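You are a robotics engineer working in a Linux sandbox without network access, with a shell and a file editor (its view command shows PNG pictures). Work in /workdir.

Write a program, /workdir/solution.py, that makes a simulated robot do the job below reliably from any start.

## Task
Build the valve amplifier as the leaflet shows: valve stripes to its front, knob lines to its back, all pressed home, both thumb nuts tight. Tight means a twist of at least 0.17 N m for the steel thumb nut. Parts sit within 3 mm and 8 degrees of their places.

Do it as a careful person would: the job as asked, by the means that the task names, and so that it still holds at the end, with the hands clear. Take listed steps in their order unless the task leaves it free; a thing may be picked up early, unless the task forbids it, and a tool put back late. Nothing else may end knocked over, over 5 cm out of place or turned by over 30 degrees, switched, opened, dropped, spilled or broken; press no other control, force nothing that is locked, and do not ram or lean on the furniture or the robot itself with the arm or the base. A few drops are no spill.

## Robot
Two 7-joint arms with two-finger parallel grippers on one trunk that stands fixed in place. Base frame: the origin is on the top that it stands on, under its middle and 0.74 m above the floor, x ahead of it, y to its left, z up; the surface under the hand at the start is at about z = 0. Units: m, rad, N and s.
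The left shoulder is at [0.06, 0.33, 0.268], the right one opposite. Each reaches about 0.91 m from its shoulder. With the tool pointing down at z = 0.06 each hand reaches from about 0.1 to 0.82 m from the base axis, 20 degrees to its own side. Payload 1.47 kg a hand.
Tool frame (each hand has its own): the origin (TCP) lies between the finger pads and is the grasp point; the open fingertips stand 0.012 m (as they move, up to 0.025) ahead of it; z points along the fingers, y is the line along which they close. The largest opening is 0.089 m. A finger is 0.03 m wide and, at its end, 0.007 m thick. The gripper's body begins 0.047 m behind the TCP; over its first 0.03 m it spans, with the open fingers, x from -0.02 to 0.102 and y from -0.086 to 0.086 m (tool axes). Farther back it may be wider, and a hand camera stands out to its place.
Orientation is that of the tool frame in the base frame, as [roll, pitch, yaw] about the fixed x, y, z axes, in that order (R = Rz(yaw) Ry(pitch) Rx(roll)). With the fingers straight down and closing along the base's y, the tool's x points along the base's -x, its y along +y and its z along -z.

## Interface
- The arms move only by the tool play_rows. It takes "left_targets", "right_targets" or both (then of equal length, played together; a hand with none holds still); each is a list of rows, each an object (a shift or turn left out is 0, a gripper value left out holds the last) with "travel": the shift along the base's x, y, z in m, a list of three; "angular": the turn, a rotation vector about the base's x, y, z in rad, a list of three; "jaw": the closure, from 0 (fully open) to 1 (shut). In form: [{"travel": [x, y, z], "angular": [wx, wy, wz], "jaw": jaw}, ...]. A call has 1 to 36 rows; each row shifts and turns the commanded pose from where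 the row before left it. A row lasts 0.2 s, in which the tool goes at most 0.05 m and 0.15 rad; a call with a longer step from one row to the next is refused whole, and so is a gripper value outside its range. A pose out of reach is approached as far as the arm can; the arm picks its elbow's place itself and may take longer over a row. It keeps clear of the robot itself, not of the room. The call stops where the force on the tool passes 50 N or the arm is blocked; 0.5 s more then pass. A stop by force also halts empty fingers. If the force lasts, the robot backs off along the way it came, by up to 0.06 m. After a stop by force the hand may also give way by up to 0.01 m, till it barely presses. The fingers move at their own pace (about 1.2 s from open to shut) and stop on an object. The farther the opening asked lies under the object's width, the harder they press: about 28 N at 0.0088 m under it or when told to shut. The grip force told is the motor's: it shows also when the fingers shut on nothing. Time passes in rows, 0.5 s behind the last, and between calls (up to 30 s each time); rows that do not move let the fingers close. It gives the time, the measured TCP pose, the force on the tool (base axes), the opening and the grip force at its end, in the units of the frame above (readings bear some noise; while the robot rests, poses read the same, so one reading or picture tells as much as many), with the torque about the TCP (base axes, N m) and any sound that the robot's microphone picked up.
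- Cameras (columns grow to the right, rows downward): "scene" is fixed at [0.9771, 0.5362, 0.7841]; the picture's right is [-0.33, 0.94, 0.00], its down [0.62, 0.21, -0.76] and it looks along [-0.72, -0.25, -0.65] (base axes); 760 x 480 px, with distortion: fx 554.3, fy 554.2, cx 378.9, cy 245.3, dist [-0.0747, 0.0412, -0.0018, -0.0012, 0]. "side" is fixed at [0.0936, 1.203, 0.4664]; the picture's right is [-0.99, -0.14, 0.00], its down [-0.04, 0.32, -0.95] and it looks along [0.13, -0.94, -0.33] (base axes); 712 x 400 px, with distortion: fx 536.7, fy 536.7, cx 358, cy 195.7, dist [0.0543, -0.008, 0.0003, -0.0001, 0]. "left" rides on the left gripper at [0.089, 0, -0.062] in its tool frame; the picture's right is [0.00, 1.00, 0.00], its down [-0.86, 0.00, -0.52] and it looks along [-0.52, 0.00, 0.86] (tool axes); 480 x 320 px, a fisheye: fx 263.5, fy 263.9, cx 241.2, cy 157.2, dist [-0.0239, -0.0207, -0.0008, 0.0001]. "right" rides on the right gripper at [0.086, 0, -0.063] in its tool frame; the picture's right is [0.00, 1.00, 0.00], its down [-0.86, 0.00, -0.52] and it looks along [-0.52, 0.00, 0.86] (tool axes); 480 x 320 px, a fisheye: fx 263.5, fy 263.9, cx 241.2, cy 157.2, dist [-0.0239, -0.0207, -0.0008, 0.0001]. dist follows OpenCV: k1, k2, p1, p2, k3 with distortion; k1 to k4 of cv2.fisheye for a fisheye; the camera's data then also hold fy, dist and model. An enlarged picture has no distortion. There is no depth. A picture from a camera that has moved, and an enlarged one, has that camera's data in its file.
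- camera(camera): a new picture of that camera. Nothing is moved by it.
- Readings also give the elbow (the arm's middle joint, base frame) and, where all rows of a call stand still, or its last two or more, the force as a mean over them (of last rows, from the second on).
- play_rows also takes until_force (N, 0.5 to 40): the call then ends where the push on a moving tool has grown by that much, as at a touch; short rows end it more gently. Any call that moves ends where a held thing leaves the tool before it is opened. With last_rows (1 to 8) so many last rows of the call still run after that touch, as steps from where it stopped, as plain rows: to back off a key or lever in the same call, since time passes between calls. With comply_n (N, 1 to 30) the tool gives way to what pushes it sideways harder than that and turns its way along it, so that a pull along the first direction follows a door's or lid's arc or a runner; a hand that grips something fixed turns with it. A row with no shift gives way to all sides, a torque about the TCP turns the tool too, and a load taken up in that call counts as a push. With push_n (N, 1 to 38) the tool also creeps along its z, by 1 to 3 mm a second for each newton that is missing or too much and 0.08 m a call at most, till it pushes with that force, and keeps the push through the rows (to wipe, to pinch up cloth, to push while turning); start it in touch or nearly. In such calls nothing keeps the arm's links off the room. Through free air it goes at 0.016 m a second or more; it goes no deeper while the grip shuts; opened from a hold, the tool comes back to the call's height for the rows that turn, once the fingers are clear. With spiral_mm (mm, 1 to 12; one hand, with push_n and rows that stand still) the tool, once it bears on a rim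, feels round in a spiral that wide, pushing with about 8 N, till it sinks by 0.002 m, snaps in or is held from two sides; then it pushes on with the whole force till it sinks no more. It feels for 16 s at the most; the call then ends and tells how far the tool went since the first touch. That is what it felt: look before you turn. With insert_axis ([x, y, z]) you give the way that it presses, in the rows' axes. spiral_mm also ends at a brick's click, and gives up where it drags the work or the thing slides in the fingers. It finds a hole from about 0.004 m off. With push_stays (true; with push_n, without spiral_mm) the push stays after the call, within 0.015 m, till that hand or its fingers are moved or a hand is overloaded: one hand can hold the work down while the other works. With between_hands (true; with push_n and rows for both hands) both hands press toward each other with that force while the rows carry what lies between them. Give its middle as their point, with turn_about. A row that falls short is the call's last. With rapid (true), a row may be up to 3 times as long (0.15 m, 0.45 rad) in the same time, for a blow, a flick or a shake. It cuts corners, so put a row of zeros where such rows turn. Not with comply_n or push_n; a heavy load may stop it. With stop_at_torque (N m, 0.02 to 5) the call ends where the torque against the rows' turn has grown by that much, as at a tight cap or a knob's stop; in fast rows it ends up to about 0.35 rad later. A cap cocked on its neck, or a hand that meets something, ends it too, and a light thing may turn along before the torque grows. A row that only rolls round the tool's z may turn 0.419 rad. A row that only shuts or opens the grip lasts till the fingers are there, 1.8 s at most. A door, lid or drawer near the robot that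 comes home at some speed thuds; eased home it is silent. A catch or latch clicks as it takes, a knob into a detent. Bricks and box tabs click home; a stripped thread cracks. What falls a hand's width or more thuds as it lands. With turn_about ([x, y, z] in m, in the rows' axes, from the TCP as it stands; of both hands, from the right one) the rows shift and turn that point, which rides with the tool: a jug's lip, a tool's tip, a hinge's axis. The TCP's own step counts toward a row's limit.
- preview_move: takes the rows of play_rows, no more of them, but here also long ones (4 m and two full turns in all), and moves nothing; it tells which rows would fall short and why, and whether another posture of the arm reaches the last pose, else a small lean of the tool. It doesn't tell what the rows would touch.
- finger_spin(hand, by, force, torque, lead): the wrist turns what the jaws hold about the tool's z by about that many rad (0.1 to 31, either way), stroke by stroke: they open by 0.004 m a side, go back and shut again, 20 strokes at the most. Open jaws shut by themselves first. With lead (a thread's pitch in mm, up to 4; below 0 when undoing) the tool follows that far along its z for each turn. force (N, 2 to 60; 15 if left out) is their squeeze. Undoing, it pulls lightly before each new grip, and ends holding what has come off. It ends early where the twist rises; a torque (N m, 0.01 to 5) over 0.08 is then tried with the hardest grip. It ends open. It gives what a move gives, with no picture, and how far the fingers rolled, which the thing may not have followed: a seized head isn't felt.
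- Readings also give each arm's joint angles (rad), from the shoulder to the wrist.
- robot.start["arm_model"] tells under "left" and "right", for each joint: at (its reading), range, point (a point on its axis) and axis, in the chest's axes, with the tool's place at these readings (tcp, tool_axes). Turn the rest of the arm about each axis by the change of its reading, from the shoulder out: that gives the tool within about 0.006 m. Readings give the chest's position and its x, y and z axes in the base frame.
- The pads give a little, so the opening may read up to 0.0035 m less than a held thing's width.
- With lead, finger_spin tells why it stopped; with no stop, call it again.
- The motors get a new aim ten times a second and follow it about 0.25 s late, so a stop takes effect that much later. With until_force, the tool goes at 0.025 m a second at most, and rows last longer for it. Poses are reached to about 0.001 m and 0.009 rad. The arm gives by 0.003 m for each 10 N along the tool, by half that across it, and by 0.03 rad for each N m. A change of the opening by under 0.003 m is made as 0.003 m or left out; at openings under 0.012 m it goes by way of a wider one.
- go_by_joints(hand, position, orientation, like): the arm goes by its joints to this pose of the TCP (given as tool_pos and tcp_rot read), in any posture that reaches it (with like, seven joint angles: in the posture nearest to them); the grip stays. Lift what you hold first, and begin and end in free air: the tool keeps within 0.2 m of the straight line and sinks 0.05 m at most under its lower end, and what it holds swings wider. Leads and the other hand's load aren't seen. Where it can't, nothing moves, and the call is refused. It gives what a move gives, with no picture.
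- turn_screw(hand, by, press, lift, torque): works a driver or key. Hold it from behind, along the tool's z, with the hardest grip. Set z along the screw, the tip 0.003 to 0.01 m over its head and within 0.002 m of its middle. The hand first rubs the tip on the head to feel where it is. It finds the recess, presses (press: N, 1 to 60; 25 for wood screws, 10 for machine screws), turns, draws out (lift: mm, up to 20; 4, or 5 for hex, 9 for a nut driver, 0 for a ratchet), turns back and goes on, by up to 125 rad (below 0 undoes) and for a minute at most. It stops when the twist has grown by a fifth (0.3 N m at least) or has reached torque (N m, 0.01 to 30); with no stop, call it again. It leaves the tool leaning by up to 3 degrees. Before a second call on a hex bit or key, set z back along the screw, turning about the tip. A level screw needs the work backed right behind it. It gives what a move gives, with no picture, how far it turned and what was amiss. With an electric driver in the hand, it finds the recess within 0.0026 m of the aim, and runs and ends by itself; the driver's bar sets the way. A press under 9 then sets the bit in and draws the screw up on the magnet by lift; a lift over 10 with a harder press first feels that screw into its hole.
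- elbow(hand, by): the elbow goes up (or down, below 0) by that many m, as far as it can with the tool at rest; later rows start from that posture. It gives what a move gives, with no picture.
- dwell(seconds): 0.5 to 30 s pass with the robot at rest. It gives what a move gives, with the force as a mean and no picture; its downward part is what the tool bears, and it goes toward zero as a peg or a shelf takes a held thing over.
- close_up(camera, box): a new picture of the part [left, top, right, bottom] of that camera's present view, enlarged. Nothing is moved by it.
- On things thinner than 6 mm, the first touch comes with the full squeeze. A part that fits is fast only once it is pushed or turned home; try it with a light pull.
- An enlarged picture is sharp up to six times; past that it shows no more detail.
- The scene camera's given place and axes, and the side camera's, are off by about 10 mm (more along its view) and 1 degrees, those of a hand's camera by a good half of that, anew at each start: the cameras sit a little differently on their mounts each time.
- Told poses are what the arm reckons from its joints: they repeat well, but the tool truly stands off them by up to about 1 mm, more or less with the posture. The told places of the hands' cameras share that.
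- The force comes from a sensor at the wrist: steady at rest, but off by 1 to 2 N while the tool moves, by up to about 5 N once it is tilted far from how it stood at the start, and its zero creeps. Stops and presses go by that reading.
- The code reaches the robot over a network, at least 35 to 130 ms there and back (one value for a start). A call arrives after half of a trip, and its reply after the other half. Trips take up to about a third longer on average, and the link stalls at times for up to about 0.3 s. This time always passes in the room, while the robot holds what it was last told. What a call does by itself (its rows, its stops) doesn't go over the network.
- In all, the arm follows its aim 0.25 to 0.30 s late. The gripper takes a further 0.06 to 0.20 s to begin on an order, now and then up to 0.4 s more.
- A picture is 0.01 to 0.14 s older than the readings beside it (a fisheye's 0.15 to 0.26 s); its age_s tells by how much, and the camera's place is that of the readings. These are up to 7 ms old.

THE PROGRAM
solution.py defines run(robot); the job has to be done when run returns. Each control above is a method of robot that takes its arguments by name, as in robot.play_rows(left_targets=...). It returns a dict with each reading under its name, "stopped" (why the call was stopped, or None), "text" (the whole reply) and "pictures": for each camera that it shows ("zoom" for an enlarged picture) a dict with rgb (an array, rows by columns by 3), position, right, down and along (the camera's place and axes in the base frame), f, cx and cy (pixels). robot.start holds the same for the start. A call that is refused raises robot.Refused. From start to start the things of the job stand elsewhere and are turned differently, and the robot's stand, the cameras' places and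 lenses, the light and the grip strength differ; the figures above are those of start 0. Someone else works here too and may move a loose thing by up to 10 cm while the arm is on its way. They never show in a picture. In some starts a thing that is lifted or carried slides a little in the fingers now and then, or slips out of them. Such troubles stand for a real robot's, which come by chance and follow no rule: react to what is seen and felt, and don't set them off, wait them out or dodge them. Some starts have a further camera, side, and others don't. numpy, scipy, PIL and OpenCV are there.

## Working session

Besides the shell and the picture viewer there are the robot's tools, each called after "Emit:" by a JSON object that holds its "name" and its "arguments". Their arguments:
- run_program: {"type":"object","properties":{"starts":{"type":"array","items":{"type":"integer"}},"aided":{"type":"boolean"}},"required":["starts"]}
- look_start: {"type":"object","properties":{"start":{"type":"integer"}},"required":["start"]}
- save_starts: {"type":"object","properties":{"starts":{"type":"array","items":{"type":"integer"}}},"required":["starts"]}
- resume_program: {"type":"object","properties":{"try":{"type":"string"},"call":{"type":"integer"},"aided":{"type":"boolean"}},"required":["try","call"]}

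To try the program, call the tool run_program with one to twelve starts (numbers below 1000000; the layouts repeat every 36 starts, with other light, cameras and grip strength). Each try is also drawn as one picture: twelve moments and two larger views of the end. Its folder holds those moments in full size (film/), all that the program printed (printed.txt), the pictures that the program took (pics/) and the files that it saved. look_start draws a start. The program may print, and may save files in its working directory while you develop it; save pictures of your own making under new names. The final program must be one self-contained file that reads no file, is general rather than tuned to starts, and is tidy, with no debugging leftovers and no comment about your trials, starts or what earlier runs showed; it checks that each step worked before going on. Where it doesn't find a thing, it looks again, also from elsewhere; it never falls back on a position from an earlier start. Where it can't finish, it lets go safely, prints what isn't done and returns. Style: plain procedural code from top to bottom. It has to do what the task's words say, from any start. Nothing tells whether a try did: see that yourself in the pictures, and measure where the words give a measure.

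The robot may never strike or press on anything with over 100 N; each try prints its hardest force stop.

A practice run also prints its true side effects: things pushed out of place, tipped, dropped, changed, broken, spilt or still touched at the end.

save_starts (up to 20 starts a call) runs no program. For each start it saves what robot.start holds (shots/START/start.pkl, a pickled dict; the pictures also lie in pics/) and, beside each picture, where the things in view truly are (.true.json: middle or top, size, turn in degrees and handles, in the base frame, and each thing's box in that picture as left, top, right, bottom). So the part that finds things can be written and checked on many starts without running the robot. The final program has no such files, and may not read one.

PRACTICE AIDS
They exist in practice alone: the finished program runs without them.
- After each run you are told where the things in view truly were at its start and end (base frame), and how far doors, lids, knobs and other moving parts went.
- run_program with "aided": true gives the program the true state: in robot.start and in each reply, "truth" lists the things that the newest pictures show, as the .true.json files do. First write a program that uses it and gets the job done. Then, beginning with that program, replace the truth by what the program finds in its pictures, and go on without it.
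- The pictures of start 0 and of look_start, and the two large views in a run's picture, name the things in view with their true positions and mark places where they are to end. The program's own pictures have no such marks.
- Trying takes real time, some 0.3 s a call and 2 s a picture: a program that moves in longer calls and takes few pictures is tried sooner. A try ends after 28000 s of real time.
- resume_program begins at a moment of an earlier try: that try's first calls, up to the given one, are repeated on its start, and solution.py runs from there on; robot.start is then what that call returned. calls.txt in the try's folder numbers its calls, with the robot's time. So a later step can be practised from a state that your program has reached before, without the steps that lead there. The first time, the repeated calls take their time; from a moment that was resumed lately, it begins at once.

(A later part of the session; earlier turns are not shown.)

```bash
cd /workdir; cat src/c_shapes.py; cat src/d_find.py
```

```text
# ---------------------------------------------------------------- what the things look like

def millimetres(values):
    return np.array(values, float) / 1000


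def dome(z, radius, height):
    return [(z + height * np.sin(a), radius * np.cos(a)) for a in np.linspace(0, np.pi / 2, 7)]


def valve_shape(glass, height, getter_radius):
    """A valve's solid profile, rings and glass."""
    getter = height - 8.2
    solid = [(12, 0), (12, 15.9), (31, 15.9), (31, 0), (getter, 0)] + dome(getter, getter_radius, 7.4)
    rings = [(12, 15.9), (31, 15.9), (39.5, 11.3), (height - 17.4, 11.3), (getter, getter_radius)]
    return solid, rings, glass


# Profiles and rings as (z, r) in mm.
TURNED = {
    "knob": ([(0, 0), (0, 13.4), (3, 13.4), (3.3, 11.4), (17.8, 10.8), (17.8, 0)], [(0, 13.4), (3, 13.4), (17.8, 10.8)]),
    "cap": ([(0, 0), (0, 10.5), (8.8, 10.5), (8.9, 9.4), (12.3, 8.8), (17.6, 4.9), (17.6, 0)],
            [(0, 10.5), (8.8, 10.5), (8.8, 9.4), (17.6, 4.9)]),
    "nut": ([(0, 0), (0, 7), (4.6, 7), (4.7, 12.2), (16.5, 12.2), (17, 11.9), (17, 0)],
            [(0, 3.9), (0, 7), (4.7, 12.2), (17, 11.9), (17, 3.9)]),
    "shield": ([(0, 0), (0, 19.3), (65.8, 19.3), (65.8, 0)],
               [(0, 17.9), (0, 19.3), (8.7, 19.3), (57.3, 19.3), (65.8, 19.3), (65.8, 17.9)]),
    "short": valve_shape([(31, 14.1)] + dome(61, 14.1, 12.7), 74, 12.5),
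    "tall": valve_shape([(31, 14.7)] + dome(77.2, 14.7, 12.5), 90, 12.7),
    "fat": valve_shape([(31, 13.4), (64.5, 19), (79.3, 14)] + dome(85.5, 14, 10.5), 96, 12.1),
}


def chassis_edges():
    edges = [frame_lines(-0.1596, 0.1596, -0.0945, 0.0945, 0.0498, 0.004), ring(PILOT, FRONT_ROW, 0.0547, 0.0113)]
    for x in SOCKETS:
        edges += [ring(x, 0, SOCKET_TOP, 0.00444), ring(x, 0, SOCKET_TOP - 0.0004, 0.01642, 0.0015),
                  frame_lines(x - 0.002, x + 0.002, -0.016, -0.011, SOCKET_TOP, 0.001)]
        edges += [ring(x + 0.00872 * np.cos(a), 0.00872 * np.sin(a), SOCKET_TOP, 0.00163)
                  for a in np.radians(np.arange(22.5, 360, 45))]
    for x in DIALS:
        for a in np.radians(np.arange(-45, 226, 27)):
            for flank in (-0.0005, 0.0005):
                centre = [x, FRONT_ROW, DECK + 0.0002] + flank * compass(a + np.pi / 2)
                edges.append(line(centre + 0.015 * compass(a), centre + 0.0172 * compass(a), 0.001))
    for x in POSTS:
        edges += [ring(x, 0, 0.155, 0.0055), ring(x, 0, POST_TOP, 0.0025)]
    return np.vstack(edges)


def guard_edges():
    face = 0.0024
    edges = [ring(x, 0, face, 0.0109) for x in SOCKETS] + [ring(x, 0, face, 0.004) for x in POSTS]
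    for s in (-1, 1):
        edges += [line([s * 0.16, -0.022, face], [s * 0.16, 0.022, face]),
                  line([-0.13, s * 0.022, 0.0115], [0.13, s * 0.022, 0.0115], 0.003)]
        edges += [line([end * 0.13, s * 0.022, face], [end * 0.16, s * 0.022, face]) for end in (-1, 1)]
    return np.vstack(edges)


def leaflet_edges():
    """Its border and the dark plan in its corner."""
    return np.vstack([frame_lines(-0.21, 0.21, 0, 0.297, 0, 0.006), frame_lines(0.044, 0.158, 0.011, 0.075, 0, 0.004)])


PROFILES = {kind: millimetres(shape[0]) for kind, shape in TURNED.items()}
SURFACES = {kind: [lathe(millimetres(profile)) for profile in shape[::2]] for kind, shape in TURNED.items()}
EDGES = {kind: np.vstack([ring(0, 0, z, r) for z, r in millimetres(shape[1])]) for kind, shape in TURNED.items()}
EDGES.update(chassis=chassis_edges(), guard=guard_edges(), leaflet=leaflet_edges())


def polar(angles, radius, z):
    return np.stack(np.broadcast_arrays(radius * np.cos(angles), radius * np.sin(angles), z), -1)


def colours_at(view, part, points):
    """The colours at points given in the part's frame."""
    uv = project(view, place_of(part, points.reshape(-1, 1, 3)))
    return pixels_at(view["rgb"].astype(np.float32), uv).reshape(points.shape)


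def read_mark(view, part, within=np.pi):
    """The part turned on its axis to where its line or stripe shows, and how clearly that shows."""
    turns = np.radians(np.arange(-180.0, 180))
    if part["kind"] == "knob":
        along, across = np.meshgrid(np.linspace(3, 8.4, 8), [-2.3, -1.8, -0.8, 0.8, 1.8, 2.3], indexing="ij")
        points = polar(turns[:, None, None] + np.arctan2(along, across), np.hypot(along, across), 18.2)
        values = -np.log(colours_at(view, part, points / 1000).mean(-1) + 8)
        shows = abs(turns) <= within
    else:
        radius, offset = np.meshgrid([14.7, 15.1, 15.5], np.radians([-18, -12, -6, 6, 12, 18]), indexing="ij")
        points = polar(turns[:, None, None] + offset - np.pi / 2, radius, 31.45)
        values = np.log(colours_at(view, part, points / 1000).min(-1) + 15)
        shows = (abs(turns) <= within) & (abs(wrap(turns - np.pi / 2 - heading(local(part, view["at"])))) < 1.6)
    before, inside, after = np.moveaxis(values.reshape(360, -1, 3, 2).mean(-1), -1, 0)
    contrast = (inside - np.maximum(before, after)).mean(1) * shows
    best = contrast.argmax()
    near = np.arange(-12, 13)
    weight = np.maximum(contrast[(best + near) % 360] - contrast[best] / 2, 1e-9)
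    angle = turns[best] + np.radians(weight @ near / weight.sum())
    return dict(part, R=part["R"] @ turn(UP * angle)), contrast[best]


def tint(view, part, low, high, inner=0.0):
    """The usual colour of the part's surface between two heights and outside a radius."""
    points, normals = (v.reshape(-1, 3) for v in SURFACES[part["kind"]][0])
    facing = (unit(local(part, view["at"]) - points) * normals).sum(1) > 0.3
    points = points[facing & (points[:, 2] >= low) & (points[:, 2] <= high) & (apart(points, 0) >= inner)]
    return np.median(colours_at(view, part, points[::3]), 0) + 2 if len(points) else np.full(3, np.nan)


# ---------------------------------------------------------------- finding things

# How far the axis of a part that has toppled leans when it has come to rest, in degrees.
TOPPLED = {"knob": (100, 180), "cap": (90, 125), "nut": (49, 90, 180), "shield": (90,), "guard": (),
           "short": (92,), "tall": (92,), "fat": (85,)}
RIVALS = (VALVES + ("shield",), ("knob", "cap", "nut"), ("guard",))
CONVINCING = 0.32


def is_upright(part):
    return (abs(part["R"][2, 2]) if part["kind"] == "shield" else part["R"][2, 2]) > 0.97


def rested(kind, R, level):
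    """A part turned like this that rests at this level, its middle over the origin."""
    part = thing(kind, [0, 0, 0], R)
    return dict(part, p=level * UP - middle(part) * [1, 1, 0] - UP * (HULLS[kind] @ R[2]).min())


def toppled_poses(kind, level):
    step = 10 if PARTS[kind]["height"] > 0.03 else 30
    return [rested(kind, turn(UP * yaw) @ turn([0, np.radians(tilt), 0]), level) for tilt in TOPPLED[kind]
            for yaw in np.radians(np.arange(0, 1 if tilt == 180 else 180 if kind == "shield" else 360, step))]


def open_places(view, level, step, band=1.0):
    """The places over the table at this level that the view shows, in square patches."""
    places = grid(0.42, step) + np.r_[view["at"][:2], level]
    places = places[(places[:, 0] > 0.04) & (abs(places[:, 1] - view["at"][1]) < band)]
    places = places[in_frame(view, places + 0.01 * UP, 12)]
    places = places[~hidden(view, places + 0.01 * UP)] * [1, 1, 0]
    patch = places[:, :2] // 0.13 @ [1, 100]
    return [places[patch == k] for k in np.unique(patch)]


def promise(view, part, shifts):
    """How much the view looks like the part after each of the shifts."""
    score = likeness(view, part, thinned(view, part, 3.0)[:60], shifts, likeness_maps(view, 3))
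    if part["kind"] == "shield" and not is_upright(part):
        angles = heading(local(part, view["at"])) + np.linspace(-0.9, 0.9, 9)
        streaks = strokes(polar(angles[:, None], 0.0193, np.linspace(0.005, 0.061, 6)).reshape(-1, 3), UP)
        score = score + 0.6 * likeness(view, part, streaks, shifts, sheen_maps(view))
    elif part["kind"] in TURNED and not is_upright(part):
        core = HULLS[part["kind"]][np.linspace(0, len(HULLS[part["kind"]]) - 1, 30).astype(int)] * [0.6, 0.6, 1]
        score = score + 0.3 * likeness(view, part, strokes(core, UP), shifts, standout_maps(view))
    return score


def best_places(view, shapes, patches, count, gap):
    """The poses of the shapes, anywhere in the patches, that the view bears out best."""
    scores, which = [], []
    for places in patches:
        centre = places.mean(0)
        table = np.array([promise(view, shifted(shape, centre), places - centre) for shape in shapes])
        scores.append(table.max(0))
        which.append(table.argmax(0))
    if not patches:
        return []
    scores, which, places = np.concatenate(scores), np.concatenate(which), np.vstack(patches)
    return [dict(shifted(shapes[which[k]], places[k]), score=scores[k]) for k in peaks(scores, places, count, gap)]


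def find_large(views, kind, level=0.0):
    """Sightings of the chassis, the leaflet or the guard in wide pictures, the likeliest first."""
    slope = turn([LEAFLET_SLOPE * (kind == "leaflet"), 0, 0])
    shapes = [thing(kind, level * UP, turn(UP * yaw) @ slope)
              for yaw in np.radians(np.arange(0, 180 if kind == "guard" else 360, 5))]
    found = []
    for view in (screened(view) for view in views if view["dist"] is not None):
        found += [(guess, view) for guess in best_places(view, shapes, open_places(view, level, 0.008, 0.13), 4, 0.03)]
    found.sort(key=lambda pair: -pair[0]["score"])
    fits = []
    for guess, view in found[:8]:
        guesses = [shifted(guess, 0, UP * yaw) for yaw in (-0.04, 0, 0.04) + (np.pi,) * (kind == "chassis")]
        fits.append(locate(view, guesses, 0.016, [0.004, 0.004, 0.004, 0.01, 0.01, 0.03], 2))
    return sorted(fits, key=lambda t: -t["score"])


def looks_right(view, part):
    """Whether the colours are those of the part's kind."""
    kind = part["kind"]
    if kind == "chassis":
        keyway, rear, deck = (colours_at(view, part, np.array([[x, y, SOCKET_TOP] for x in SOCKETS])).mean(1)
                              for y in (-0.0135, 0.0135, 0.025))
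        return (rear > 1.3 * deck).all() and np.median(keyway / (rear + 1)) < 0.85
    height = PARTS[kind]["height"]
    around = polar(np.linspace(0, 2 * np.pi, 24), 0.034, 0.0) + middle(part) * [1, 1, 0] + UP * min(part["p"][2], 0.06)
    ground = np.median(pixels_at(view["rgb"], project(view, around[:, None]))) + 2.0
    light = max(ground, np.median(view["rgb"][::8, ::8]))
    if kind == "cap":
        red, green, _ = tint(view, part, 0.01, height)
        return green < 0.5 * red
    if kind == "knob":
        red, green, blue = tint(view, part, 0.0, height, 0.003)
        return green > 0.75 * red and 0.5 * red < blue < 0.9 * red and green > 0.7 * ground
    if kind == "nut" and is_upright(part):
        red, green, blue = tint(view, part, height - 0.0002, height, 0.005)
        return blue > 0.6 * red and green > 0.4 * ground
    if kind in VALVES:
        red, green, _ = tint(view, part, height - 0.009, height)
        return 0.7 * red < green < 0.8 * light
    return True


def candidates(views, kinds, toppled, level):
    """Where the enlarged pictures seem to show parts of these kinds, the likeliest first."""
    found = []
    for view in (screened(view) for view in views if view["dist"] is None):
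        patches = open_places(view, level, 0.004 if toppled else 0.003)
        for kind in kinds:
            shapes = toppled_poses(kind, level) if toppled else [rested(kind, np.eye(3), level)]
            for guess in best_places(view, shapes, patches, 8, 0.012):
                whole = in_frame(view, place_of(guess, HULLS[kind]), 0).mean() > 0.8
                if whole and guess["score"] > 0.1 and looks_right(view, guess) and not is_taken(guess):
                    part = fit(view, guess, [0.003, 0.003, 0.005, 0.15 * toppled, 0.15 * toppled, 0.15 * toppled], 0.002)
                    found.append(dict(part, score=part["score"] + guess["score"]))
        view["cache"].clear()
    return sorted(found, key=lambda t: -t["score"])


def is_taken(part):
    """Whether a known part is in that place already."""
    def spine(t):
        along = np.linspace(-0.15, 0.15, 30)[:, None] * [1, 0, 0] if t["kind"] == "guard" else 0
        return place_of(t, along + np.linspace(0.2, 0.8, 30)[:, None] * UP * PARTS[t["kind"]]["height"])
    return any(np.linalg.norm(spine(t)[:, None] - spine(part), axis=2).min() < 0.014
               for t in known_things() if t["kind"] in PARTS)


def aliases(part):
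    """The poses that look alike from afar, since the sockets and the guard's holes repeat."""
    return [shifted(part, x * part["R"][:, 0], UP * yaw) for x in SOCKETS
            for yaw in ((0, np.pi) if part["kind"] == "chassis" else (0,))]
```

```bash
cd /workdir; cat src/aided.py; cat src/dev.py
```

```text
NAMES = {'cream knob': 'knob', 'red lamp cap': 'cap', 'short valve': 'short', 'tall valve': 'tall', 'fat valve': 'fat', 'valve shield': 'shield', 'valve guard': 'guard', 'steel thumb nut': 'nut', 'amplifier chassis': 'chassis', 'amplifier leaflet': 'leaflet'}
def true_things(T=None):
    out = []
    for t in (T if T is not None else TRUTH['last']):
        k = NAMES.get(t['name'])
        if not k: continue
        R = turn(UP * np.radians(t['yaw'])); c = np.array(t['centre'])
        if k == 'chassis': p = c * [1, 1, 0]
        elif k == 'leaflet': p = c * [1, 1, 0] - R[:, 1] * .0965; R = R @ turn([1.1, 0, 0])
        else:
            if t['tilt'] > 30: R = R @ turn([0, np.radians(t['tilt']), 0])
            p = c - R[:, 2] * PARTS[k]['height'] / 2
        out.append(thing(k, p, R, tilt=t['tilt']))
    return out
def absorb(skip=None):
    for t in true_things():
        if t['kind'] == 'chassis':
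            if S.chassis and apart(S.chassis['p'], t['p']) > .002: log('CHASSIS MOVED', S.chassis['p'], t['p'])
            S.chassis = t
        elif t['kind'] == 'leaflet': S.leaflet = t
        elif middle(t)[2] < .062 and not any(apart(middle(t), middle(o)) < .012 for o in S.loose): S.loose.append(t)
def scan(hand, centre, psi, zooms=True):
    take_turn(hand); lean = .32
    R = orient(psi, lean); p = np.r_[centre[:2], .45] - R @ S.mount[hand][0]
    if hand in S.parked or S.aim[hand][0][2] < .3 or apart(S.aim[hand][0], p) > .3 or abs(wrap(attitude(hand)[0] - psi)) > 1: swing(hand, p, psi, lean)
    move(hand, [(p, psi, lean)], width=0.)
    if opening(hand) > .005: set_fingers(hand, 0)
    S.tag = 'survey'; snapshot(hand); absorb(); T = true_things()
    for u in (55, 225): snapshot(hand, [u, 0, u + 200, 200]); absorb()
    view = camera_at(hand, *tool(hand))
    for t in T if zooms else ():
        if t['kind'] in ('leaflet',): continue
        c = middle(t) if t['kind'] != 'chassis' else place_of(t, UP * .065); uv = project(view, c)
        if 70 < uv[0] < 410 and 12 < uv[1] < 190:
            S.tag = ('near', t['kind'], c)
            if t['kind'] == 'chassis': zoom(hand, place_of(t, [[-.12, 0, .065], [.12, 0, .065]]), .02)
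            elif t['kind'] == 'guard': zoom(hand, place_of(t, [[-.16, 0, 0], [.16, 0, 0]]), .03)
            else: zoom(hand, c + np.random.randn(3) * .004, .06)
def survey():
    for y in (.7, .5, .3, .1, -.1): scan('left', np.array([.38, y, 0]), np.pi / 2 if y > .2 else -np.pi / 2)
    if S.chassis['p'][1] < .1:
        for y in (-.3, -.5): scan('right', np.array([.38, y, 0]), -np.pi / 2)
def calibrate(hand):
    c = place_of(S.chassis, [0, 0, SOCKET_TOP]); az = bearing(hand, c); S.tag = 'calib'
    for psi, z in ((-2.1, .25), (-2.1, .14), (0, .14), (2.1, .14), (2.1, .25), (0, .25)):
        p = np.r_[c[:2], z] - compass(az + psi) * (.04 if z > .2 else 0)
        travel(hand, p, az + psi, 0, width=OPEN); rest(hand)
        zoom(hand, place_of(S.chassis, [[-.052, 0, SOCKET_TOP], [.052, 0, SOCKET_TOP]]), .03)
    S.calibrated.add(hand)
def choose(part, kind, seat):
    d = PARTS[kind]; goal = seated(kind, seat); cloud = obstacles([part]); best = None
    a, b = part['p'] + UP * d['grip'], goal['p'] + UP * d['grip']
    angles = np.radians(np.arange(0, 360, 10)); yaw, gyaw = heading(part['R'][:, 0]), heading(goal['R'][:, 0])
    ca = np.array([clearance(cloud, a, yaw + x, 0, d['width'] + .016) for x in angles]); cb = np.array([clearance(cloud, b, gyaw + x, 0, d['width'] + .008) for x in angles])
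    for hand in HANDS:
        sa = np.array([strain(hand, a + .05 * UP, yaw + x) for x in angles]); sb = np.array([strain(hand, b + .05 * UP, gyaw + x) for x in angles])
        A = np.maximum(0, .012 - ca) * 300 + sa ** 2 * 2 + (sa > 1) * 10; B = np.maximum(0, .012 - cb) * 300 + sb ** 2 * 2 + (sb > 1) * 10
        C = A[:, None] + B[None] + .15 * abs(wrist_turn(hand, a, yaw + angles)[:, None] - wrist_turn(hand, b, gyaw + angles)[None]) + .3 * (hand in S.parked) + 3 * (hand not in S.calibrated)
        if kind in VALVES or kind == 'knob': C = C + (1 - np.eye(36)) * 1e3
        if kind in VALVES: C = C + 3 * np.maximum(0, abs(wrap(angles + np.pi / 2)) - .9)[:, None]
        if kind == 'guard':
            ok = np.isin(np.arange(36), (0, 18)); C = C + (1 - np.outer(ok, ok)) * 1e3
        i, j = np.unravel_index(C.argmin(), C.shape)
        if best is None or C[i, j] < best[0]: best = (C[i, j], hand, yaw + angles[i], gyaw + angles[j], ca[i], cb[j], sa[i], sb[j])
    log('choose', kind, *best); return best[1:4]
def nearest(kind, p):
    T = [t for t in true_things() if t['kind'] == kind]
    return min(T, key=lambda t: np.linalg.norm(t['p'] - p)) if T else None
def do(name, kind, seat):
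    d = PARTS[kind]
    C = [t for t in S.loose if t['kind'] == kind and t['R'][2, 2] > .9]
    if not C: log('NO PART', name); return True
    part = max(C, key=lambda t: middle(t)[2] * 0 - apart(t['p'], S.chassis['p']))
    for k in range(3):
        hand, psi, gpsi = choose(part, kind, seat)
        a = part['p'] + UP * d['grip']; lift = max(.045, d['height'] - d['grip'] + .05)
        travel(hand, a + UP * lift, psi, width=d['width'] + .02)
        S.tag = ('pick', kind)
        if kind == 'guard': snapshot(hand)
        zoom(hand, place_of(part, [[0, 0, 0], [0, 0, d['height']]]), d['radius'] + (.018 if kind != 'guard' else .04))
        t = nearest(kind, part['p'])
        if t is not None and np.linalg.norm(t['p'] - part['p']) < .003: break
        scan(hand, part['p'], np.pi / 2 if bearing(hand, part['p']) > 0 else -np.pi / 2, False); S.tag = 'refind'; snapshot(hand)
        T = [t for t in true_things() if t['kind'] == kind and middle(t)[2] < .062 and not any(o is not part and apart(o['p'], t['p']) < .003 for o in S.loose)]
        log('MOVED', name, part['p'], [(t['p'].round(3).tolist(), t['tilt']) for t in T])
        S.loose = [o for o in S.loose if o is not part]
        if not T: return
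        new = min(T, key=lambda t: apart(t['p'], part['p'])); S.loose = [o for o in S.loose if apart(o['p'], new['p']) > .012] + [new]; part = new
    if feel_along(hand, -UP * lift, 5, .004): log('BUMP at pick', name)
    set_fingers(hand, 0)
    if abs(opening(hand) - d['width']) > .004: log('BAD GRIP', name, opening(hand)); set_fingers(hand, .06); rise(hand, .25); return
    S.loose = [t for t in S.loose if t is not part]
    p, R = tool(hand); S.held[hand] = thing(kind, (part['p'] - p) @ R, R.T @ part['R'])
    rise(hand, p[2] + .025, .01)
    if S.now['stopped']: log('LIFT STOP', S.now['stopped'])
    hover = place_of(S.chassis, seat) + UP * (d['grip'] + d['entry'] + .02)
    travel(hand, hover, gpsi)
    for k in range(2):
        S.tag = ('held', kind); p, R = tool(hand); mine = thing(kind, p + R @ S.held[hand]['p'], R @ S.held[hand]['R'])
        zoom(hand, place_of(mine, [[0, 0, 0], [0, 0, d['height']]]), d['radius'] + (.008 if kind != 'guard' else .04)); t = nearest(kind, mine['p'])
        S.tag = ('target', kind, seat)
        zoom(hand, place_of(S.chassis, np.array(seat) + UP * d['entry']), .05); old = S.chassis; absorb()
        if apart(old['p'], S.chassis['p']) < .003: break
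        travel(hand, place_of(S.chassis, seat) + UP * (d['grip'] + d['entry'] + .02), gpsi + heading(S.chassis['R'][:, 0]) - heading(old['R'][:, 0]))
    off = (t['p'] - mine['p']) @ R
    log('INHAND', name, off * 1000, 'tilt', t['tilt'], 'yaw', np.degrees(wrap(heading(t['R'][:, 0]) - heading(mine['R'][:, 0]))), 'SLID' if np.linalg.norm(off) > .003 else '')
    goal = place_of(S.chassis, seat); p, psi = S.aim[hand][0], attitude(hand)[0]
    move(hand, [(p + np.r_[(goal - t['p'])[:2], max(0, goal[2] + d['entry'] + .004 - t['p'][2]) - max(0, t['p'][2] - goal[2] - d['entry'] - .004)], psi, 0)], .01)
    hang = p[2] - t['p'][2]
    feel_along(hand, -UP * (d['entry'] + .008), 3, .0015)
    depth = lambda: tool(hand)[0][2] - hang - goal[2]
    if kind in VALVES + ('knob', 'cap'):
        r = play(hand, [{}] * 8, push_n=25) if depth() < .004 else {'text': ''}
        if 'snap' not in r['text']: r = play(hand, [{}] * 8, push_n=25, spiral_mm=4)
        if 'snap' not in r['text']: r = play(hand, [{}] * 8, push_n=30)
        log('RESULT', name, 'snap' in r['text'], depth())
    else:
        for k in range(3):
            if depth() > .002: play(hand, [{}] * 8, push_n=8, spiral_mm=4)
        log('RESULT', name, depth())
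    S.held[hand] = None
    if kind == 'nut':
        set_fingers(hand, .034); p = S.aim[hand][0]; move(hand, [(np.r_[p[:2], .198], attitude(hand)[0], 0)], .005)
        for k in range(0):
            r = act('finger_spin', hand=hand, by=31, force=15, torque=.25, lead=1.); S.aim[hand] = tool(hand)
            if r['stopped']: break
    else:
        set_fingers(hand, d['width'] + .009)
    S.fitted.append((name, kind, seat))
    rise(hand, goal[2] + d['height'] + .05, .02); rest(hand); S.tag = ('done', kind, seat)
    zoom(hand, goal + UP * d['height'] / 2, .06); t = nearest(kind, goal)
    log('SEATED', name, (t['p'] - goal) * 1000, t['tilt'], np.degrees(wrap(heading(t['R'][:, 0]) - heading(S.chassis['R'][:, 0]))))
    return True
def run(robot):
    begin(robot)
    survey()
    if S.leaflet is None: S.leaflet = thing('leaflet', [S.chassis['p'][0] + .21, S.chassis['p'][1], 0], turn(-UP * np.pi / 2))
    for hand in ('left', 'right') if S.chassis['p'][1] < .1 else ('left',):
        try: calibrate(hand)
        except Setback as e: log('SETBACK calib', e)
    for step in STEPS:
        for attempt in range(2):
            try:
                if do(*step): break
            except Setback as e:
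                log('SETBACK', step[0], e)
                for hand in HANDS:
                    if hand not in S.parked:
                        try:
                            S.tag = 'setback'; snapshot(hand); log('TRUTH', opening(hand), [(t['kind'], middle(t).round(3).tolist(), t['tilt']) for t in true_things() if t['kind'] == step[1]])
                            S.held[hand] = None; p = S.aim[hand][0]; set_fingers(hand, min(OPEN, opening(hand) + .02)); rise(hand, .3)
                            scan(hand, np.r_[.35, p[1], 0], np.pi / 2 if bearing(hand, p) > 0 else -np.pi / 2, False); S.tag = 'dropped'; snapshot(hand)
                            T = [t for t in true_things() if t['kind'] == step[1]]
                            log('AFTER', [(t['kind'], middle(t).round(3).tolist(), t['tilt']) for t in T])
                            for t in T: S.tag = ('near', t['kind'], middle(t)); zoom(hand, middle(t), .06)
                        except Setback as e: log('SETBACK in handler', e); return
    for hand in HANDS: park(hand)


# ======== development wrapper ========
import pickle, sys, time, traceback
_LOG = open('log.txt', 'w')
_PICS = open('pics.pkl', 'wb')
_N = [0]
TRUTH = {}
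def log(*a):
    print(f"[{S.now['time_s']:.0f}s c{_N[0]}]", *[np.round(x, 4).tolist() if isinstance(x, (np.ndarray, np.floating, float)) else x for x in a], file=_LOG, flush=True)
_act, _snapshot, _run = act, snapshot, run
def act(control, **a):
    _N[0] += 1
    r = _act(control, **a)
    if 'truth' in r: TRUTH['last'] = r['truth']
    if control not in ('camera', 'close_up', 'preview_move'):
        h = a.get('hand') or ('left' if 'left_targets' in a else 'right')
        extra = [l[:170] for l in r['text'].split('\n') if not l.startswith(('left_', 'right_', 'chest', 'time_s', 'stops so far')) and 'joints allow' not in l]
        st = [f.name for f in traceback.extract_stack()[:-1] if f.name not in ('play', 'move', 'run', '<module>', '_run_code', '_run_module_as_main') and not f.name.startswith('_')]
        log(' .', '/'.join(st[-2:]), h[0], r[h + '_tool_pos'], 'F', r[h + '_wrist_force'], 'w', r[h + '_gripper_width'], 'q3,7', r[h + '_joint angles'][2], r[h + '_joint angles'][6], *extra)
    return r
def snapshot(hand, box=None):
    v = _snapshot(hand, box)
    st = [f.name for f in traceback.extract_stack()[:-1] if f.name not in ('zoom', 'run', '<module>', '_run_code', '_run_module_as_main')]
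    d = dict(v, rgb=cv2.imencode('.png', v['rgb'])[1], truth=TRUTH.get('last'), tag=getattr(S, 'tag', None), stack=st, call=_N[0], time=S.now['time_s'],
             state=dict(trim=dict(S.trim), chassis=S.chassis, leaflet=S.leaflet, loose=S.loose, fitted=S.fitted, held=S.held))
    pickle.dump(d, _PICS); _PICS.flush()
    return v
def run(robot):
    t0 = time.time()
    pickle.dump({k: v for k, v in robot.start.items()}, open('start.pkl', 'wb'))
    try:
        _run(robot)
    finally:
        log('END cpu', time.process_time(), 'real', time.time() - t0)
```

```bash
cd /workdir; cat off.py data.py p.sh l15.py l16.py; ls runs
```

```text
"""offline harness: exec the sources, give helpers"""
import sys, time
from data import *
def boot(*files):
    G = sys.modules['__main__'].__dict__
    for f in ('a_core', 'b_vision') + files: exec(compile(open(f'/workdir/src/{f}.py').read(), f, 'exec'), G)
    src = open('/workdir/src/aided.py').read(); exec(src[:src.index('def absorb')], G)
    G['log'] = print
    return G
class Fake:
    class Refused(Exception): pass
    def __init__(s, run): s.start = start(run)
def draw(view, parts, G=None, col=(0, 255, 0), img=None):
    G = sys.modules['__main__'].__dict__
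    img = view['rgb'].copy() if img is None else img
    for p in parts:
        e = G['visible_edges'](view, p)
        if len(e):
            for u, v in G['project'](view, G['place_of'](p, e[:, 0])): img[int(round(v)), int(round(u))] = col
    return img
def prep(v, T=None):
    G = sys.modules['__main__'].__dict__
    v['cache'] = {}
    if 'opening' in v: v['screens'] = [(v['tool'], G['finger_boxes'](v['opening']))]
    return G['retrimmed'](v, T[v['run'], v['hand']]) if T else v
RUNS = [f'015_start{s}' for s in (36, 38, 39, 42, 43, 51, 52, 55, 57, 60, 62, 70)]
import pickle, glob, cv2, numpy as np
def load(run, pred=None):
    out = []
    with open(f'/workdir/runs/{run}/pics.pkl', 'rb') as f:
        while True:
            try: d = pickle.load(f)
            except Exception: break
            if pred is None or pred(d):
                d['rgb'] = cv2.imdecode(d['rgb'], 1); d['run'] = run; out.append(d)
    return out
def start(run): return pickle.load(open(f'/workdir/runs/{run}/start.pkl', 'rb'))
def sheet(imgs, cols, w, out='/workdir/v/a.png', labels=None):
    T = []
    for i, im in enumerate(imgs):
        im = cv2.resize(im, (w, int(round(w * im.shape[0] / im.shape[1]))), interpolation=cv2.INTER_AREA if im.shape[1] > w else cv2.INTER_CUBIC)
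        if labels is not None:
            im = im.copy()
            for j, l in enumerate(str(labels[i]).split('\n')):
                cv2.putText(im, l, (2, 11 + 12 * j), 0, .38, (0, 0, 0), 3); cv2.putText(im, l, (2, 11 + 12 * j), 0, .38, (255, 255, 0), 1)
        T.append(im)
    h = max(t.shape[0] for t in T); rows = (len(T) + cols - 1) // cols
    M = np.zeros((rows * h, cols * w, 3), np.uint8)
    for i, t in enumerate(T): M[i // cols * h:i // cols * h + t.shape[0], i % cols * w:i % cols * w + w] = t
    cv2.imwrite(out, M[..., ::-1])
p () 
{ 
    awk -v a=$2 -v b=$3 '{match($2,/c[0-9]+/); n=substr($2,RSTART+1,RLENGTH-1)+0; if(n>=a&&n<=b) print}' runs/$1/log.txt | sed 's/the commanded pose.*//; s/stopped in row [0-9]* (left hand)://' | cut -c1-${4:-230};
    echo
}
from off import *
boot('c_shapes','d_find')
T = pickle.load(open('trims.pkl','rb'))
ims=[];L=[]
for run in ('015_start52','015_start60','015_start42'):
    begin(Fake(run))
    V=[prep(v,T) for v in load(run, lambda d: (d['tag']=='survey' or d['tag'][:2]==('near','shield')) and d['time']<50)]
    TT=[]
    for v in V:
        for t in true_things(v['truth']):
            if not any(np.linalg.norm(t['p']-o['p'])<.003 for o in TT): TT.append(t)
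    S.chassis=T[run,'chassis']; S.leaflet=[t for t in TT if t['kind']=='leaflet'][0]; S.loose=[t for t in TT if t['kind'] in PARTS and t['tilt']<20]
    N=[v for v in V if v['tag']!='survey']; V=[v for v in V if v['tag']=='survey' and v['dist'] is None]
    if run[-2:]=='42':
        V=[prep(v,T) for v in load(run, lambda d: d['tag']=='survey' and 410<d['time']<420 and d['dist'] is None)]; S.loose=[t for t in S.loose if t['kind']=='nut' and t['p'][1]<-.06]; S.fitted=list(STEPS[:12])
    t0=time.time(); C=candidates(V,['tall' if run[-2:] in ('52','60') else 'nut'],True,.004); print(time.time()-t0,len(C),[looks_right(v,g) for v in N[:0] for g in aliases(S.chassis)])
    def crop(c,V,lab,n=160):
        v=max(V,key=lambda v: agreement(v,c)*in_frame(v,middle(c),30)); uv=project(v,middle(c))
        ims.append(cv2.getRectSubPix(draw(v,[c]),(180,180),tuple(map(float,uv)))); L.append(lab)
    for c in (C*8)[:8]: crop(c,V,f"{c['score']:.2f} {middle(c).round(2)}")
sheet(ims,8,170,labels=L)
from off import *
boot('c_shapes','d_find')
T = pickle.load(open('trims.pkl','rb'))
ims=[];L=[]
for run in ('015_start52','015_start60','015_start55'):
    begin(Fake(run))
    V=[prep(v,T) for v in load(run, lambda d: (d['tag']=='survey' or d['tag'][:2] in (('near','tall'),('near','short'))) and d['time']<50)]
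    TT=[]
    for v in V:
        for t in true_things(v['truth']):
            if not any(np.linalg.norm(t['p']-o['p'])<.003 for o in TT): TT.append(t)
    S.chassis=T[run,'chassis']; S.leaflet=[t for t in TT if t['kind']=='leaflet'][0]; S.loose=[t for t in TT if t['kind'] in PARTS and t['tilt']<20]
    t=max([t for t in TT if t['kind'] in VALVES],key=lambda t:t['tilt']+t['p'][2]*100); print(t['tilt'],middle(t))
    N=[v for v in V if v['tag']!='survey']; V=[v for v in V if v['tag']=='survey' and v['dist'] is None]
    v=min(N,key=lambda v: np.linalg.norm(project(v,middle(t))-240))
    G=[shifted(g,middle(t)*[1,1,0]) for g in toppled_poses('tall',0.009)] if t['tilt']>30 else [t]
    f=locate(v,G,.012,[.003,.003,.005,.15,.15,.15]); ims.append(draw(v,[f])); L.append(f"{f['score']:.2f} {((middle(f)-middle(t))*1000).round(0)} {f['R'][:,2].round(2)}")
    print(looks_right(v,f),is_taken(f),tint(v,f,.081,.09))
    for v in V:
        if in_frame(v,middle(f),10): print(in_frame(v, place_of(f, HULLS['tall']), 0).mean(), promise(v,f,grid(.004,.001)).max(), agreement(v,f), looks_right(v,f)); w=v
    ims.append(draw(w,[f])); L.append('')
sheet(ims,3,450,labels=L)
003_start1
004_start1
005_start1
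006_start1
007_start1
008_start1
009_start1
010_start1
011_start1
012_start1
013_start40
013_start41
014_start40
015_start36
015_start38
015_start39
015_start42
015_start43
015_start51
015_start52
015_start55
015_start57
015_start60
015_start62
015_start70
016_start1
```

View /workdir/start0/pics/000_scene.png

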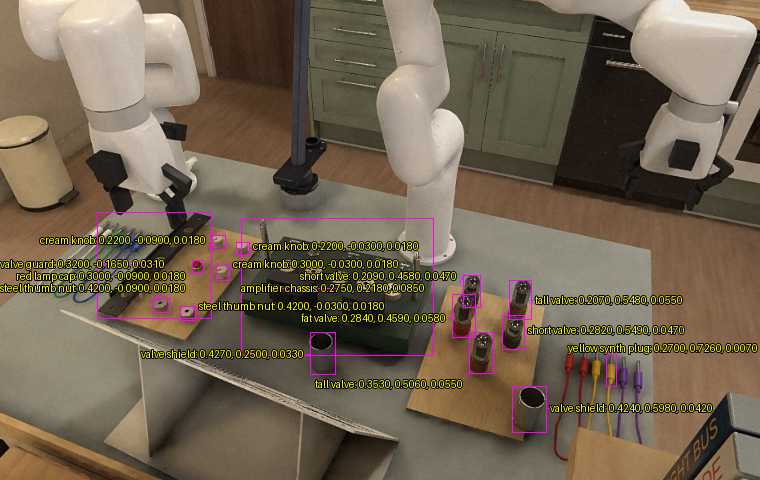

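```bash
cd /workdir; cat src/probe1.py; ls runs/016_start1; cut -c1-220 runs/016_start1/log.txt | head -70; cut -c1-200 runs/016_start1/printed.txt | head -60
```

```text
import re
def legs(hand, goals):
    p0, R0 = S.aim[hand]; psi0, lean0 = attitude(hand); rows = []; marks = []
    for p, psi, lean in goals:
        psi = bearing(hand, p) + wrist_turn(hand, p, psi)
        n = int(abs(psi - psi0) / 1.0) + 1; pa = p0
        for k in range(1, n + 1):
            s = k / n; pk = pa + s * (p - pa); R = orient(psi0 + s * (psi - psi0), lean0 + s * (lean - lean0))
            rows.append({'travel': (pk - p0).tolist(), 'angular': Rotation.from_matrix(R @ R0.T).as_rotvec().tolist()}); p0, R0 = pk, R
        psi0, lean0 = psi, lean; marks.append(len(rows))
    return rows, marks
def probe(hand, goals):
    rows, marks = legs(hand, goals)
    t = S.robot.preview_move(**{hand + '_targets': rows})['text']
    if 'every row' in t: return '.'
    row = int(re.search(r'\(row (\d+)', t).group(1)); k = int(np.searchsorted(marks, row))
    return ('abcd' if 'body' in t else 'ABCD' if 'other arm' in t else '1234')[k]
def table(hand, z0=.13, az=-.05, radii=(.135, .16, .185, .21), leans=(0, -.15, -.3)):
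    for lean in leans:
        out = []
        for r in radii:
            c = np.r_[.06, .33, 0] + r * compass(az); s = ''
            for d in range(-150, 151, 30):
                l = lean if abs(d) <= 90 else -lean
                s += probe(hand, [(c + UP * z0, az + np.radians(d), l), (c + UP * .07, az + np.radians(d), l), (c + UP * .2, az + np.radians(d), l)])
            out.append(f'r{r}:{s}')
        log('TABLE', hand, 'lean', lean, *out)
def run(robot):
    begin(robot); park('right')
    p = np.array([.25, -.05, .32])
    swing('left', p, 0.); move('left', [(np.r_[p[:2], .13], 0., 0)]); log('Q', S.now['left_joint angles']); table('left')
    p = np.array([.40, -.08, .32])
    swing('left', p, -1.5); move('left', [(np.r_[p[:2], .13], -1.5, 0)]); log('Q', S.now['left_joint angles']); table('left')
    p = np.array([.30, .32, .32])
    swing('left', p, 0); log('Q', S.now['left_joint angles']); table('left', .2)
    p = np.array([.3, .55, .32])
    swing('left', p, 0); move('left', [(np.r_[p[:2], .2], 0., 0)]); log('Q', S.now['left_joint angles']); table('left', .2)
    for az in (1.45, 2.2):
        swing('left', S.shoulder['left'] + .35 * compass(az) + .06 * UP, az)
        p = np.array([.25, -.05, .32])
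        swing('right', p, 0.); move('right', [(np.r_[p[:2], .13], 0., 0)]); log('Q', S.now['right_joint angles'], S.now['left_joint angles']); table('right', leans=(0, -.3))
calls.txt
film
film.png
log.txt
pics
pics.pkl
printed.txt
solution.py
start.pkl
[4s c1]  . park/swing r [0.1082, -0.7274, 0.328] F [0.1, 0.3, 0.0] w 0.0889 q3,7 -0.068 0.012
[9s c2]  . swing l [0.2505, -0.0501, 0.3196] F [0.1, -0.3, -0.2] w 0.0889 q3,7 0.012 1.107
[11s c3]  .  l [0.2501, -0.05, 0.1302] F [-0.3, -0.1, 0.0] w 0.0889 q3,7 0.045 1.101
[11s c3] Q [1.059, -0.014, 0.045, 2.361, 0.005, 0.787, 1.101]
[11s c3] TABLE left lean 0 r0.135:aaab222baaa r0.16:c.c.....c.2 r0.185:..........2 r0.21:...........
[11s c3] TABLE left lean -0.15 r0.135:aaab...baba r0.16:..c.....b.. r0.185:........... r0.21:...........
[11s c3] TABLE left lean -0.3 r0.135:baab...babb r0.16:........c.. r0.185:........... r0.21:...........
[28s c4]  . swing/rise l [0.2497, -0.0496, 0.2997] F [-0.6, 0.0, -0.7] w 0.0889 q3,7 -0.002 1.107
[30s c5]  . swing l [0.3999, -0.0802, 0.3203] F [-0.3, -0.3, -0.1] w 0.0889 q3,7 0.03 -0.623
[32s c6]  .  l [0.4002, -0.0797, 0.1291] F [0.2, -0.4, -0.1] w 0.0889 q3,7 0.051 -0.6
[32s c6] Q [0.831, 0.316, 0.051, 1.934, -0.021, 0.892, -0.6]
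[32s c6] TABLE left lean 0 r0.135:aba2222baba r0.16:c.c.....c.b r0.185:........... r0.21:...........
[32s c6] TABLE left lean -0.15 r0.135:bbab...baba r0.16:..c.....c.. r0.185:........... r0.21:...........
[32s c6] TABLE left lean -0.3 r0.135:.bab...babb r0.16:..c.....c.. r0.185:........... r0.21:...........
[49s c7]  . swing/rise l [0.3997, -0.0799, 0.2995] F [-0.1, -0.4, -0.5] w 0.0889 q3,7 0.075 -0.604
[51s c8]  . swing l [0.2995, 0.32, 0.3199] F [0.1, -0.2, -0.5] w 0.0889 q3,7 0.002 0.038
[51s c8] Q [0.038, -0.836, 0.002, 2.449, 0.003, 1.527, 0.038]
[51s c8] TABLE left lean 0 r0.135:aaab222baaa r0.16:c.c.....c.b r0.185:........... r0.21:...........
[51s c8] TABLE left lean -0.15 r0.135:bbab...babb r0.16:........c.. r0.185:........... r0.21:...........
[51s c8] TABLE left lean -0.3 r0.135:.bab...babb r0.16:........c.. r0.185:........... r0.21:...........
[67s c9]  . swing l [0.2997, 0.5505, 0.3196] F [-0.1, 0.1, -0.2] w 0.0889 q3,7 0.023 -0.752
[69s c10]  .  l [0.3, 0.5493, 0.2005] F [0.2, -0.3, -0.3] w 0.0889 q3,7 0.01 -0.744
[69s c10] Q [-0.75, -0.469, 0.01, 2.567, 0.003, 1.042, -0.744]
[69s c10] TABLE left lean 0 r0.135:aaab222aaaa r0.16:c.c.....c.b r0.185:........... r0.21:...........
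[69s c10] TABLE left lean -0.15 r0.135:bbab...baaa r0.16:..c.....c.. r0.185:........... r0.21:...........
[69s c10] TABLE left lean -0.3 r0.135:.bab...baab r0.16:..c.....c.. r0.185:........... r0.21:...........
[84s c11]  . swing/rise l [0.3, 0.5491, 0.3003] F [-0.6, -0.1, -0.4] w 0.0889 q3,7 0.019 -0.749
[86s c12]  . swing l [0.1018, 0.6779, 0.3277] F [-0.5, -0.1, -0.2] w 0.0889 q3,7 -0.042 0.017
[90s c13]  . swing r [0.2499, -0.0496, 0.3201] F [0.1, 0.7, 0.0] w 0.0889 q3,7 0.021 0.967
[92s c14]  .  r [0.25, -0.0507, 0.1296] F [0.1, 0.7, 0.4] w 0.0889 q3,7 0.052 0.946
[92s c14] Q [0.918, -0.298, 0.052, 2.653, 0.031, 0.784, 0.946] [-1.398, -0.436, -0.042, 2.175, -0.017, 1.403, 0.014]
[92s c14] TABLE right lean 0 r0.135:AAAAAAAAAAA r0.16:AAAAAAAAAAA r0.185:ACACAAACAAC r0.21:C.CC....CC.
[92s c14] TABLE right lean -0.3 r0.135:AAAAAAAAAAA r0.16:A1AAACA1AAA r0.185:A1CC..111CA r0.21:11C...111..
[103s c15]  . swing l [-0.1466, 0.6131, 0.328] F [-0.2, -0.7, -0.4] w 0.0889 q3,7 -0.058 0.021
[105s c16]  . swing/rise r [0.2499, -0.0512, 0.2999] F [-0.2, 0.5, -0.1] w 0.0889 q3,7 0.035 0.949
[106s c17]  . swing r [0.2503, -0.05, 0.3199] F [-0.2, 0.6, 0.2] w 0.0889 q3,7 0.042 0.955
[108s c18]  .  r [0.2494, -0.0505, 0.1304] F [-0.2, 0.9, 0.1] w 0.0889 q3,7 0.058 0.96
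[108s c18] Q [0.92, -0.3, 0.058, 2.653, 0.021, 0.787, 0.96] [-2.128, -0.44, -0.058, 2.178, -0.026, 1.4, 0.021]
[108s c18] TABLE right lean 0 r0.135:AAAAAAAAAAA r0.16:AAAAAAAAAAA r0.185:AAAAAAAAAAA r0.21:..........C
[108s c18] TABLE right lean -0.3 r0.135:AAAACCAAAAA r0.16:11ACC.1AAAA r0.185:11....111.A r0.21:11...3111.C
[108s c18] END cpu 1.9069 real 597.9237
```

```bash
cd /workdir; grep -h SETBACK runs/015_*/log.txt | cut -c1-160 | sed 's/^\[[^]]*\] //' | sort | uniq -c; . ./p.sh; grep -n "RESULT GAIN" runs/015_start36/log.txt; awk '/choose knob/{n++} n==2' runs/015_start36/log.txt | cut -c1-260 | head -24
```

```text
      2 SETBACK GAIN knob the left hand could not go on: out of reach
      1 SETBACK TONE knob the left hand could not go on: stopped in row 4 (left hand): the arm was blocked (arm near the robot's body); the commanded pose is
      1 SETBACK first shield the left hand fell short
      1 SETBACK in handler the left hand could not go on: out of reach
      1 SETBACK left thumb nut the left hand could not go on: stopped in row 7 (left hand): the held thing left the tool; the commanded pose is now the meas
      1 SETBACK left thumb nut the left hand fell short
      1 SETBACK second short valve the left hand could not go on: stopped in row 31 (left hand): the force on the tool passed its limit at 62 N (the reading
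      1 SETBACK valve guard the left hand fell short
33:[79s c75] RESULT GAIN knob False 0.0009
[83s c79] choose knob 2.3294 left 4.7124 4.2237 0.03 0.0075 0.0 0.6282
[85s c80]  . swing/rise l [0.2096, 0.3196, 0.3002] F [0.5, 0.1, -0.5] w 0.0312 q3,7 -0.414 -0.513
[87s c81]  . travel/swing l [0.2201, -0.0302, 0.3204] F [0.3, -0.2, -0.3] w 0.0312 q3,7 0.021 -0.422
[90s c82]  . do/travel l [0.2196, -0.0297, 0.0825] F [0.4, -0.3, -0.2] w 0.0413 q3,7 0.061 -0.417
[93s c84]  . do/feel_along l [0.2195, -0.0297, 0.0365] F [0.1, -0.2, -0.4] w 0.0408 q3,7 0.065 -0.405
[94s c85]  . do/set_fingers l [0.2195, -0.0302, 0.0373] F [-0.5, 0.5, 2.3] w 0.022 q3,7 0.066 -0.405
[96s c86]  . do/rise l [0.2197, -0.0297, 0.061] F [0.3, -0.2, -0.5] w 0.022 q3,7 0.072 -0.412
[100s c87]  . do/travel l [0.211, 0.2683, 0.1147] F [0.3, -0.1, -0.5] w 0.022 q3,7 -0.478 -1.314
[100s c89] INHAND TONE knob [0.463, 0.3302, 0.401] tilt 0 yaw 0.1897 
[102s c90]  . do l [0.2112, 0.2679, 0.0997] F [0.3, 0.1, -0.4] w 0.022 q3,7 -0.803 -1.091
[105s c91]  . do/feel_along l [0.2113, 0.2678, 0.0846] F [0.2, -0.2, 0.2] w 0.022 q3,7 -1.058 -0.948 stopped in row 13 (left hand): the force on the tool changed by as much as was asked; the commanded pose now lies on the row's line, as far along as the tool g
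[107s c92]  . do l [0.2111, 0.2679, 0.083] F [-8.8, 1.7, 26.4] w 0.022 q3,7 -1.066 -0.951 heard: snap
[107s c92] RESULT TONE knob True -0.002
[108s c93]  . do/set_fingers l [0.211, 0.2679, 0.0829] F [0.3, -0.1, -0.5] w 0.0312 q3,7 -1.065 -0.953
[110s c94]  . do/rise l [0.2118, 0.2684, 0.1159] F [0.3, -0.2, -0.7] w 0.0312 q3,7 -0.895 -0.913
[110s c95]  . do/rise l [0.2107, 0.267, 0.1226] F [0.3, -0.4, -0.4] w 0.0312 q3,7 -0.869 -0.904
[111s c96]  . do/rest l [0.2107, 0.2672, 0.1224] F [0.4, -0.4, -0.4] w 0.0312 q3,7 -0.871 -0.904
[111s c97] SEATED TONE knob [-0.223, 0.1954, 0.0] 0 0.0
```

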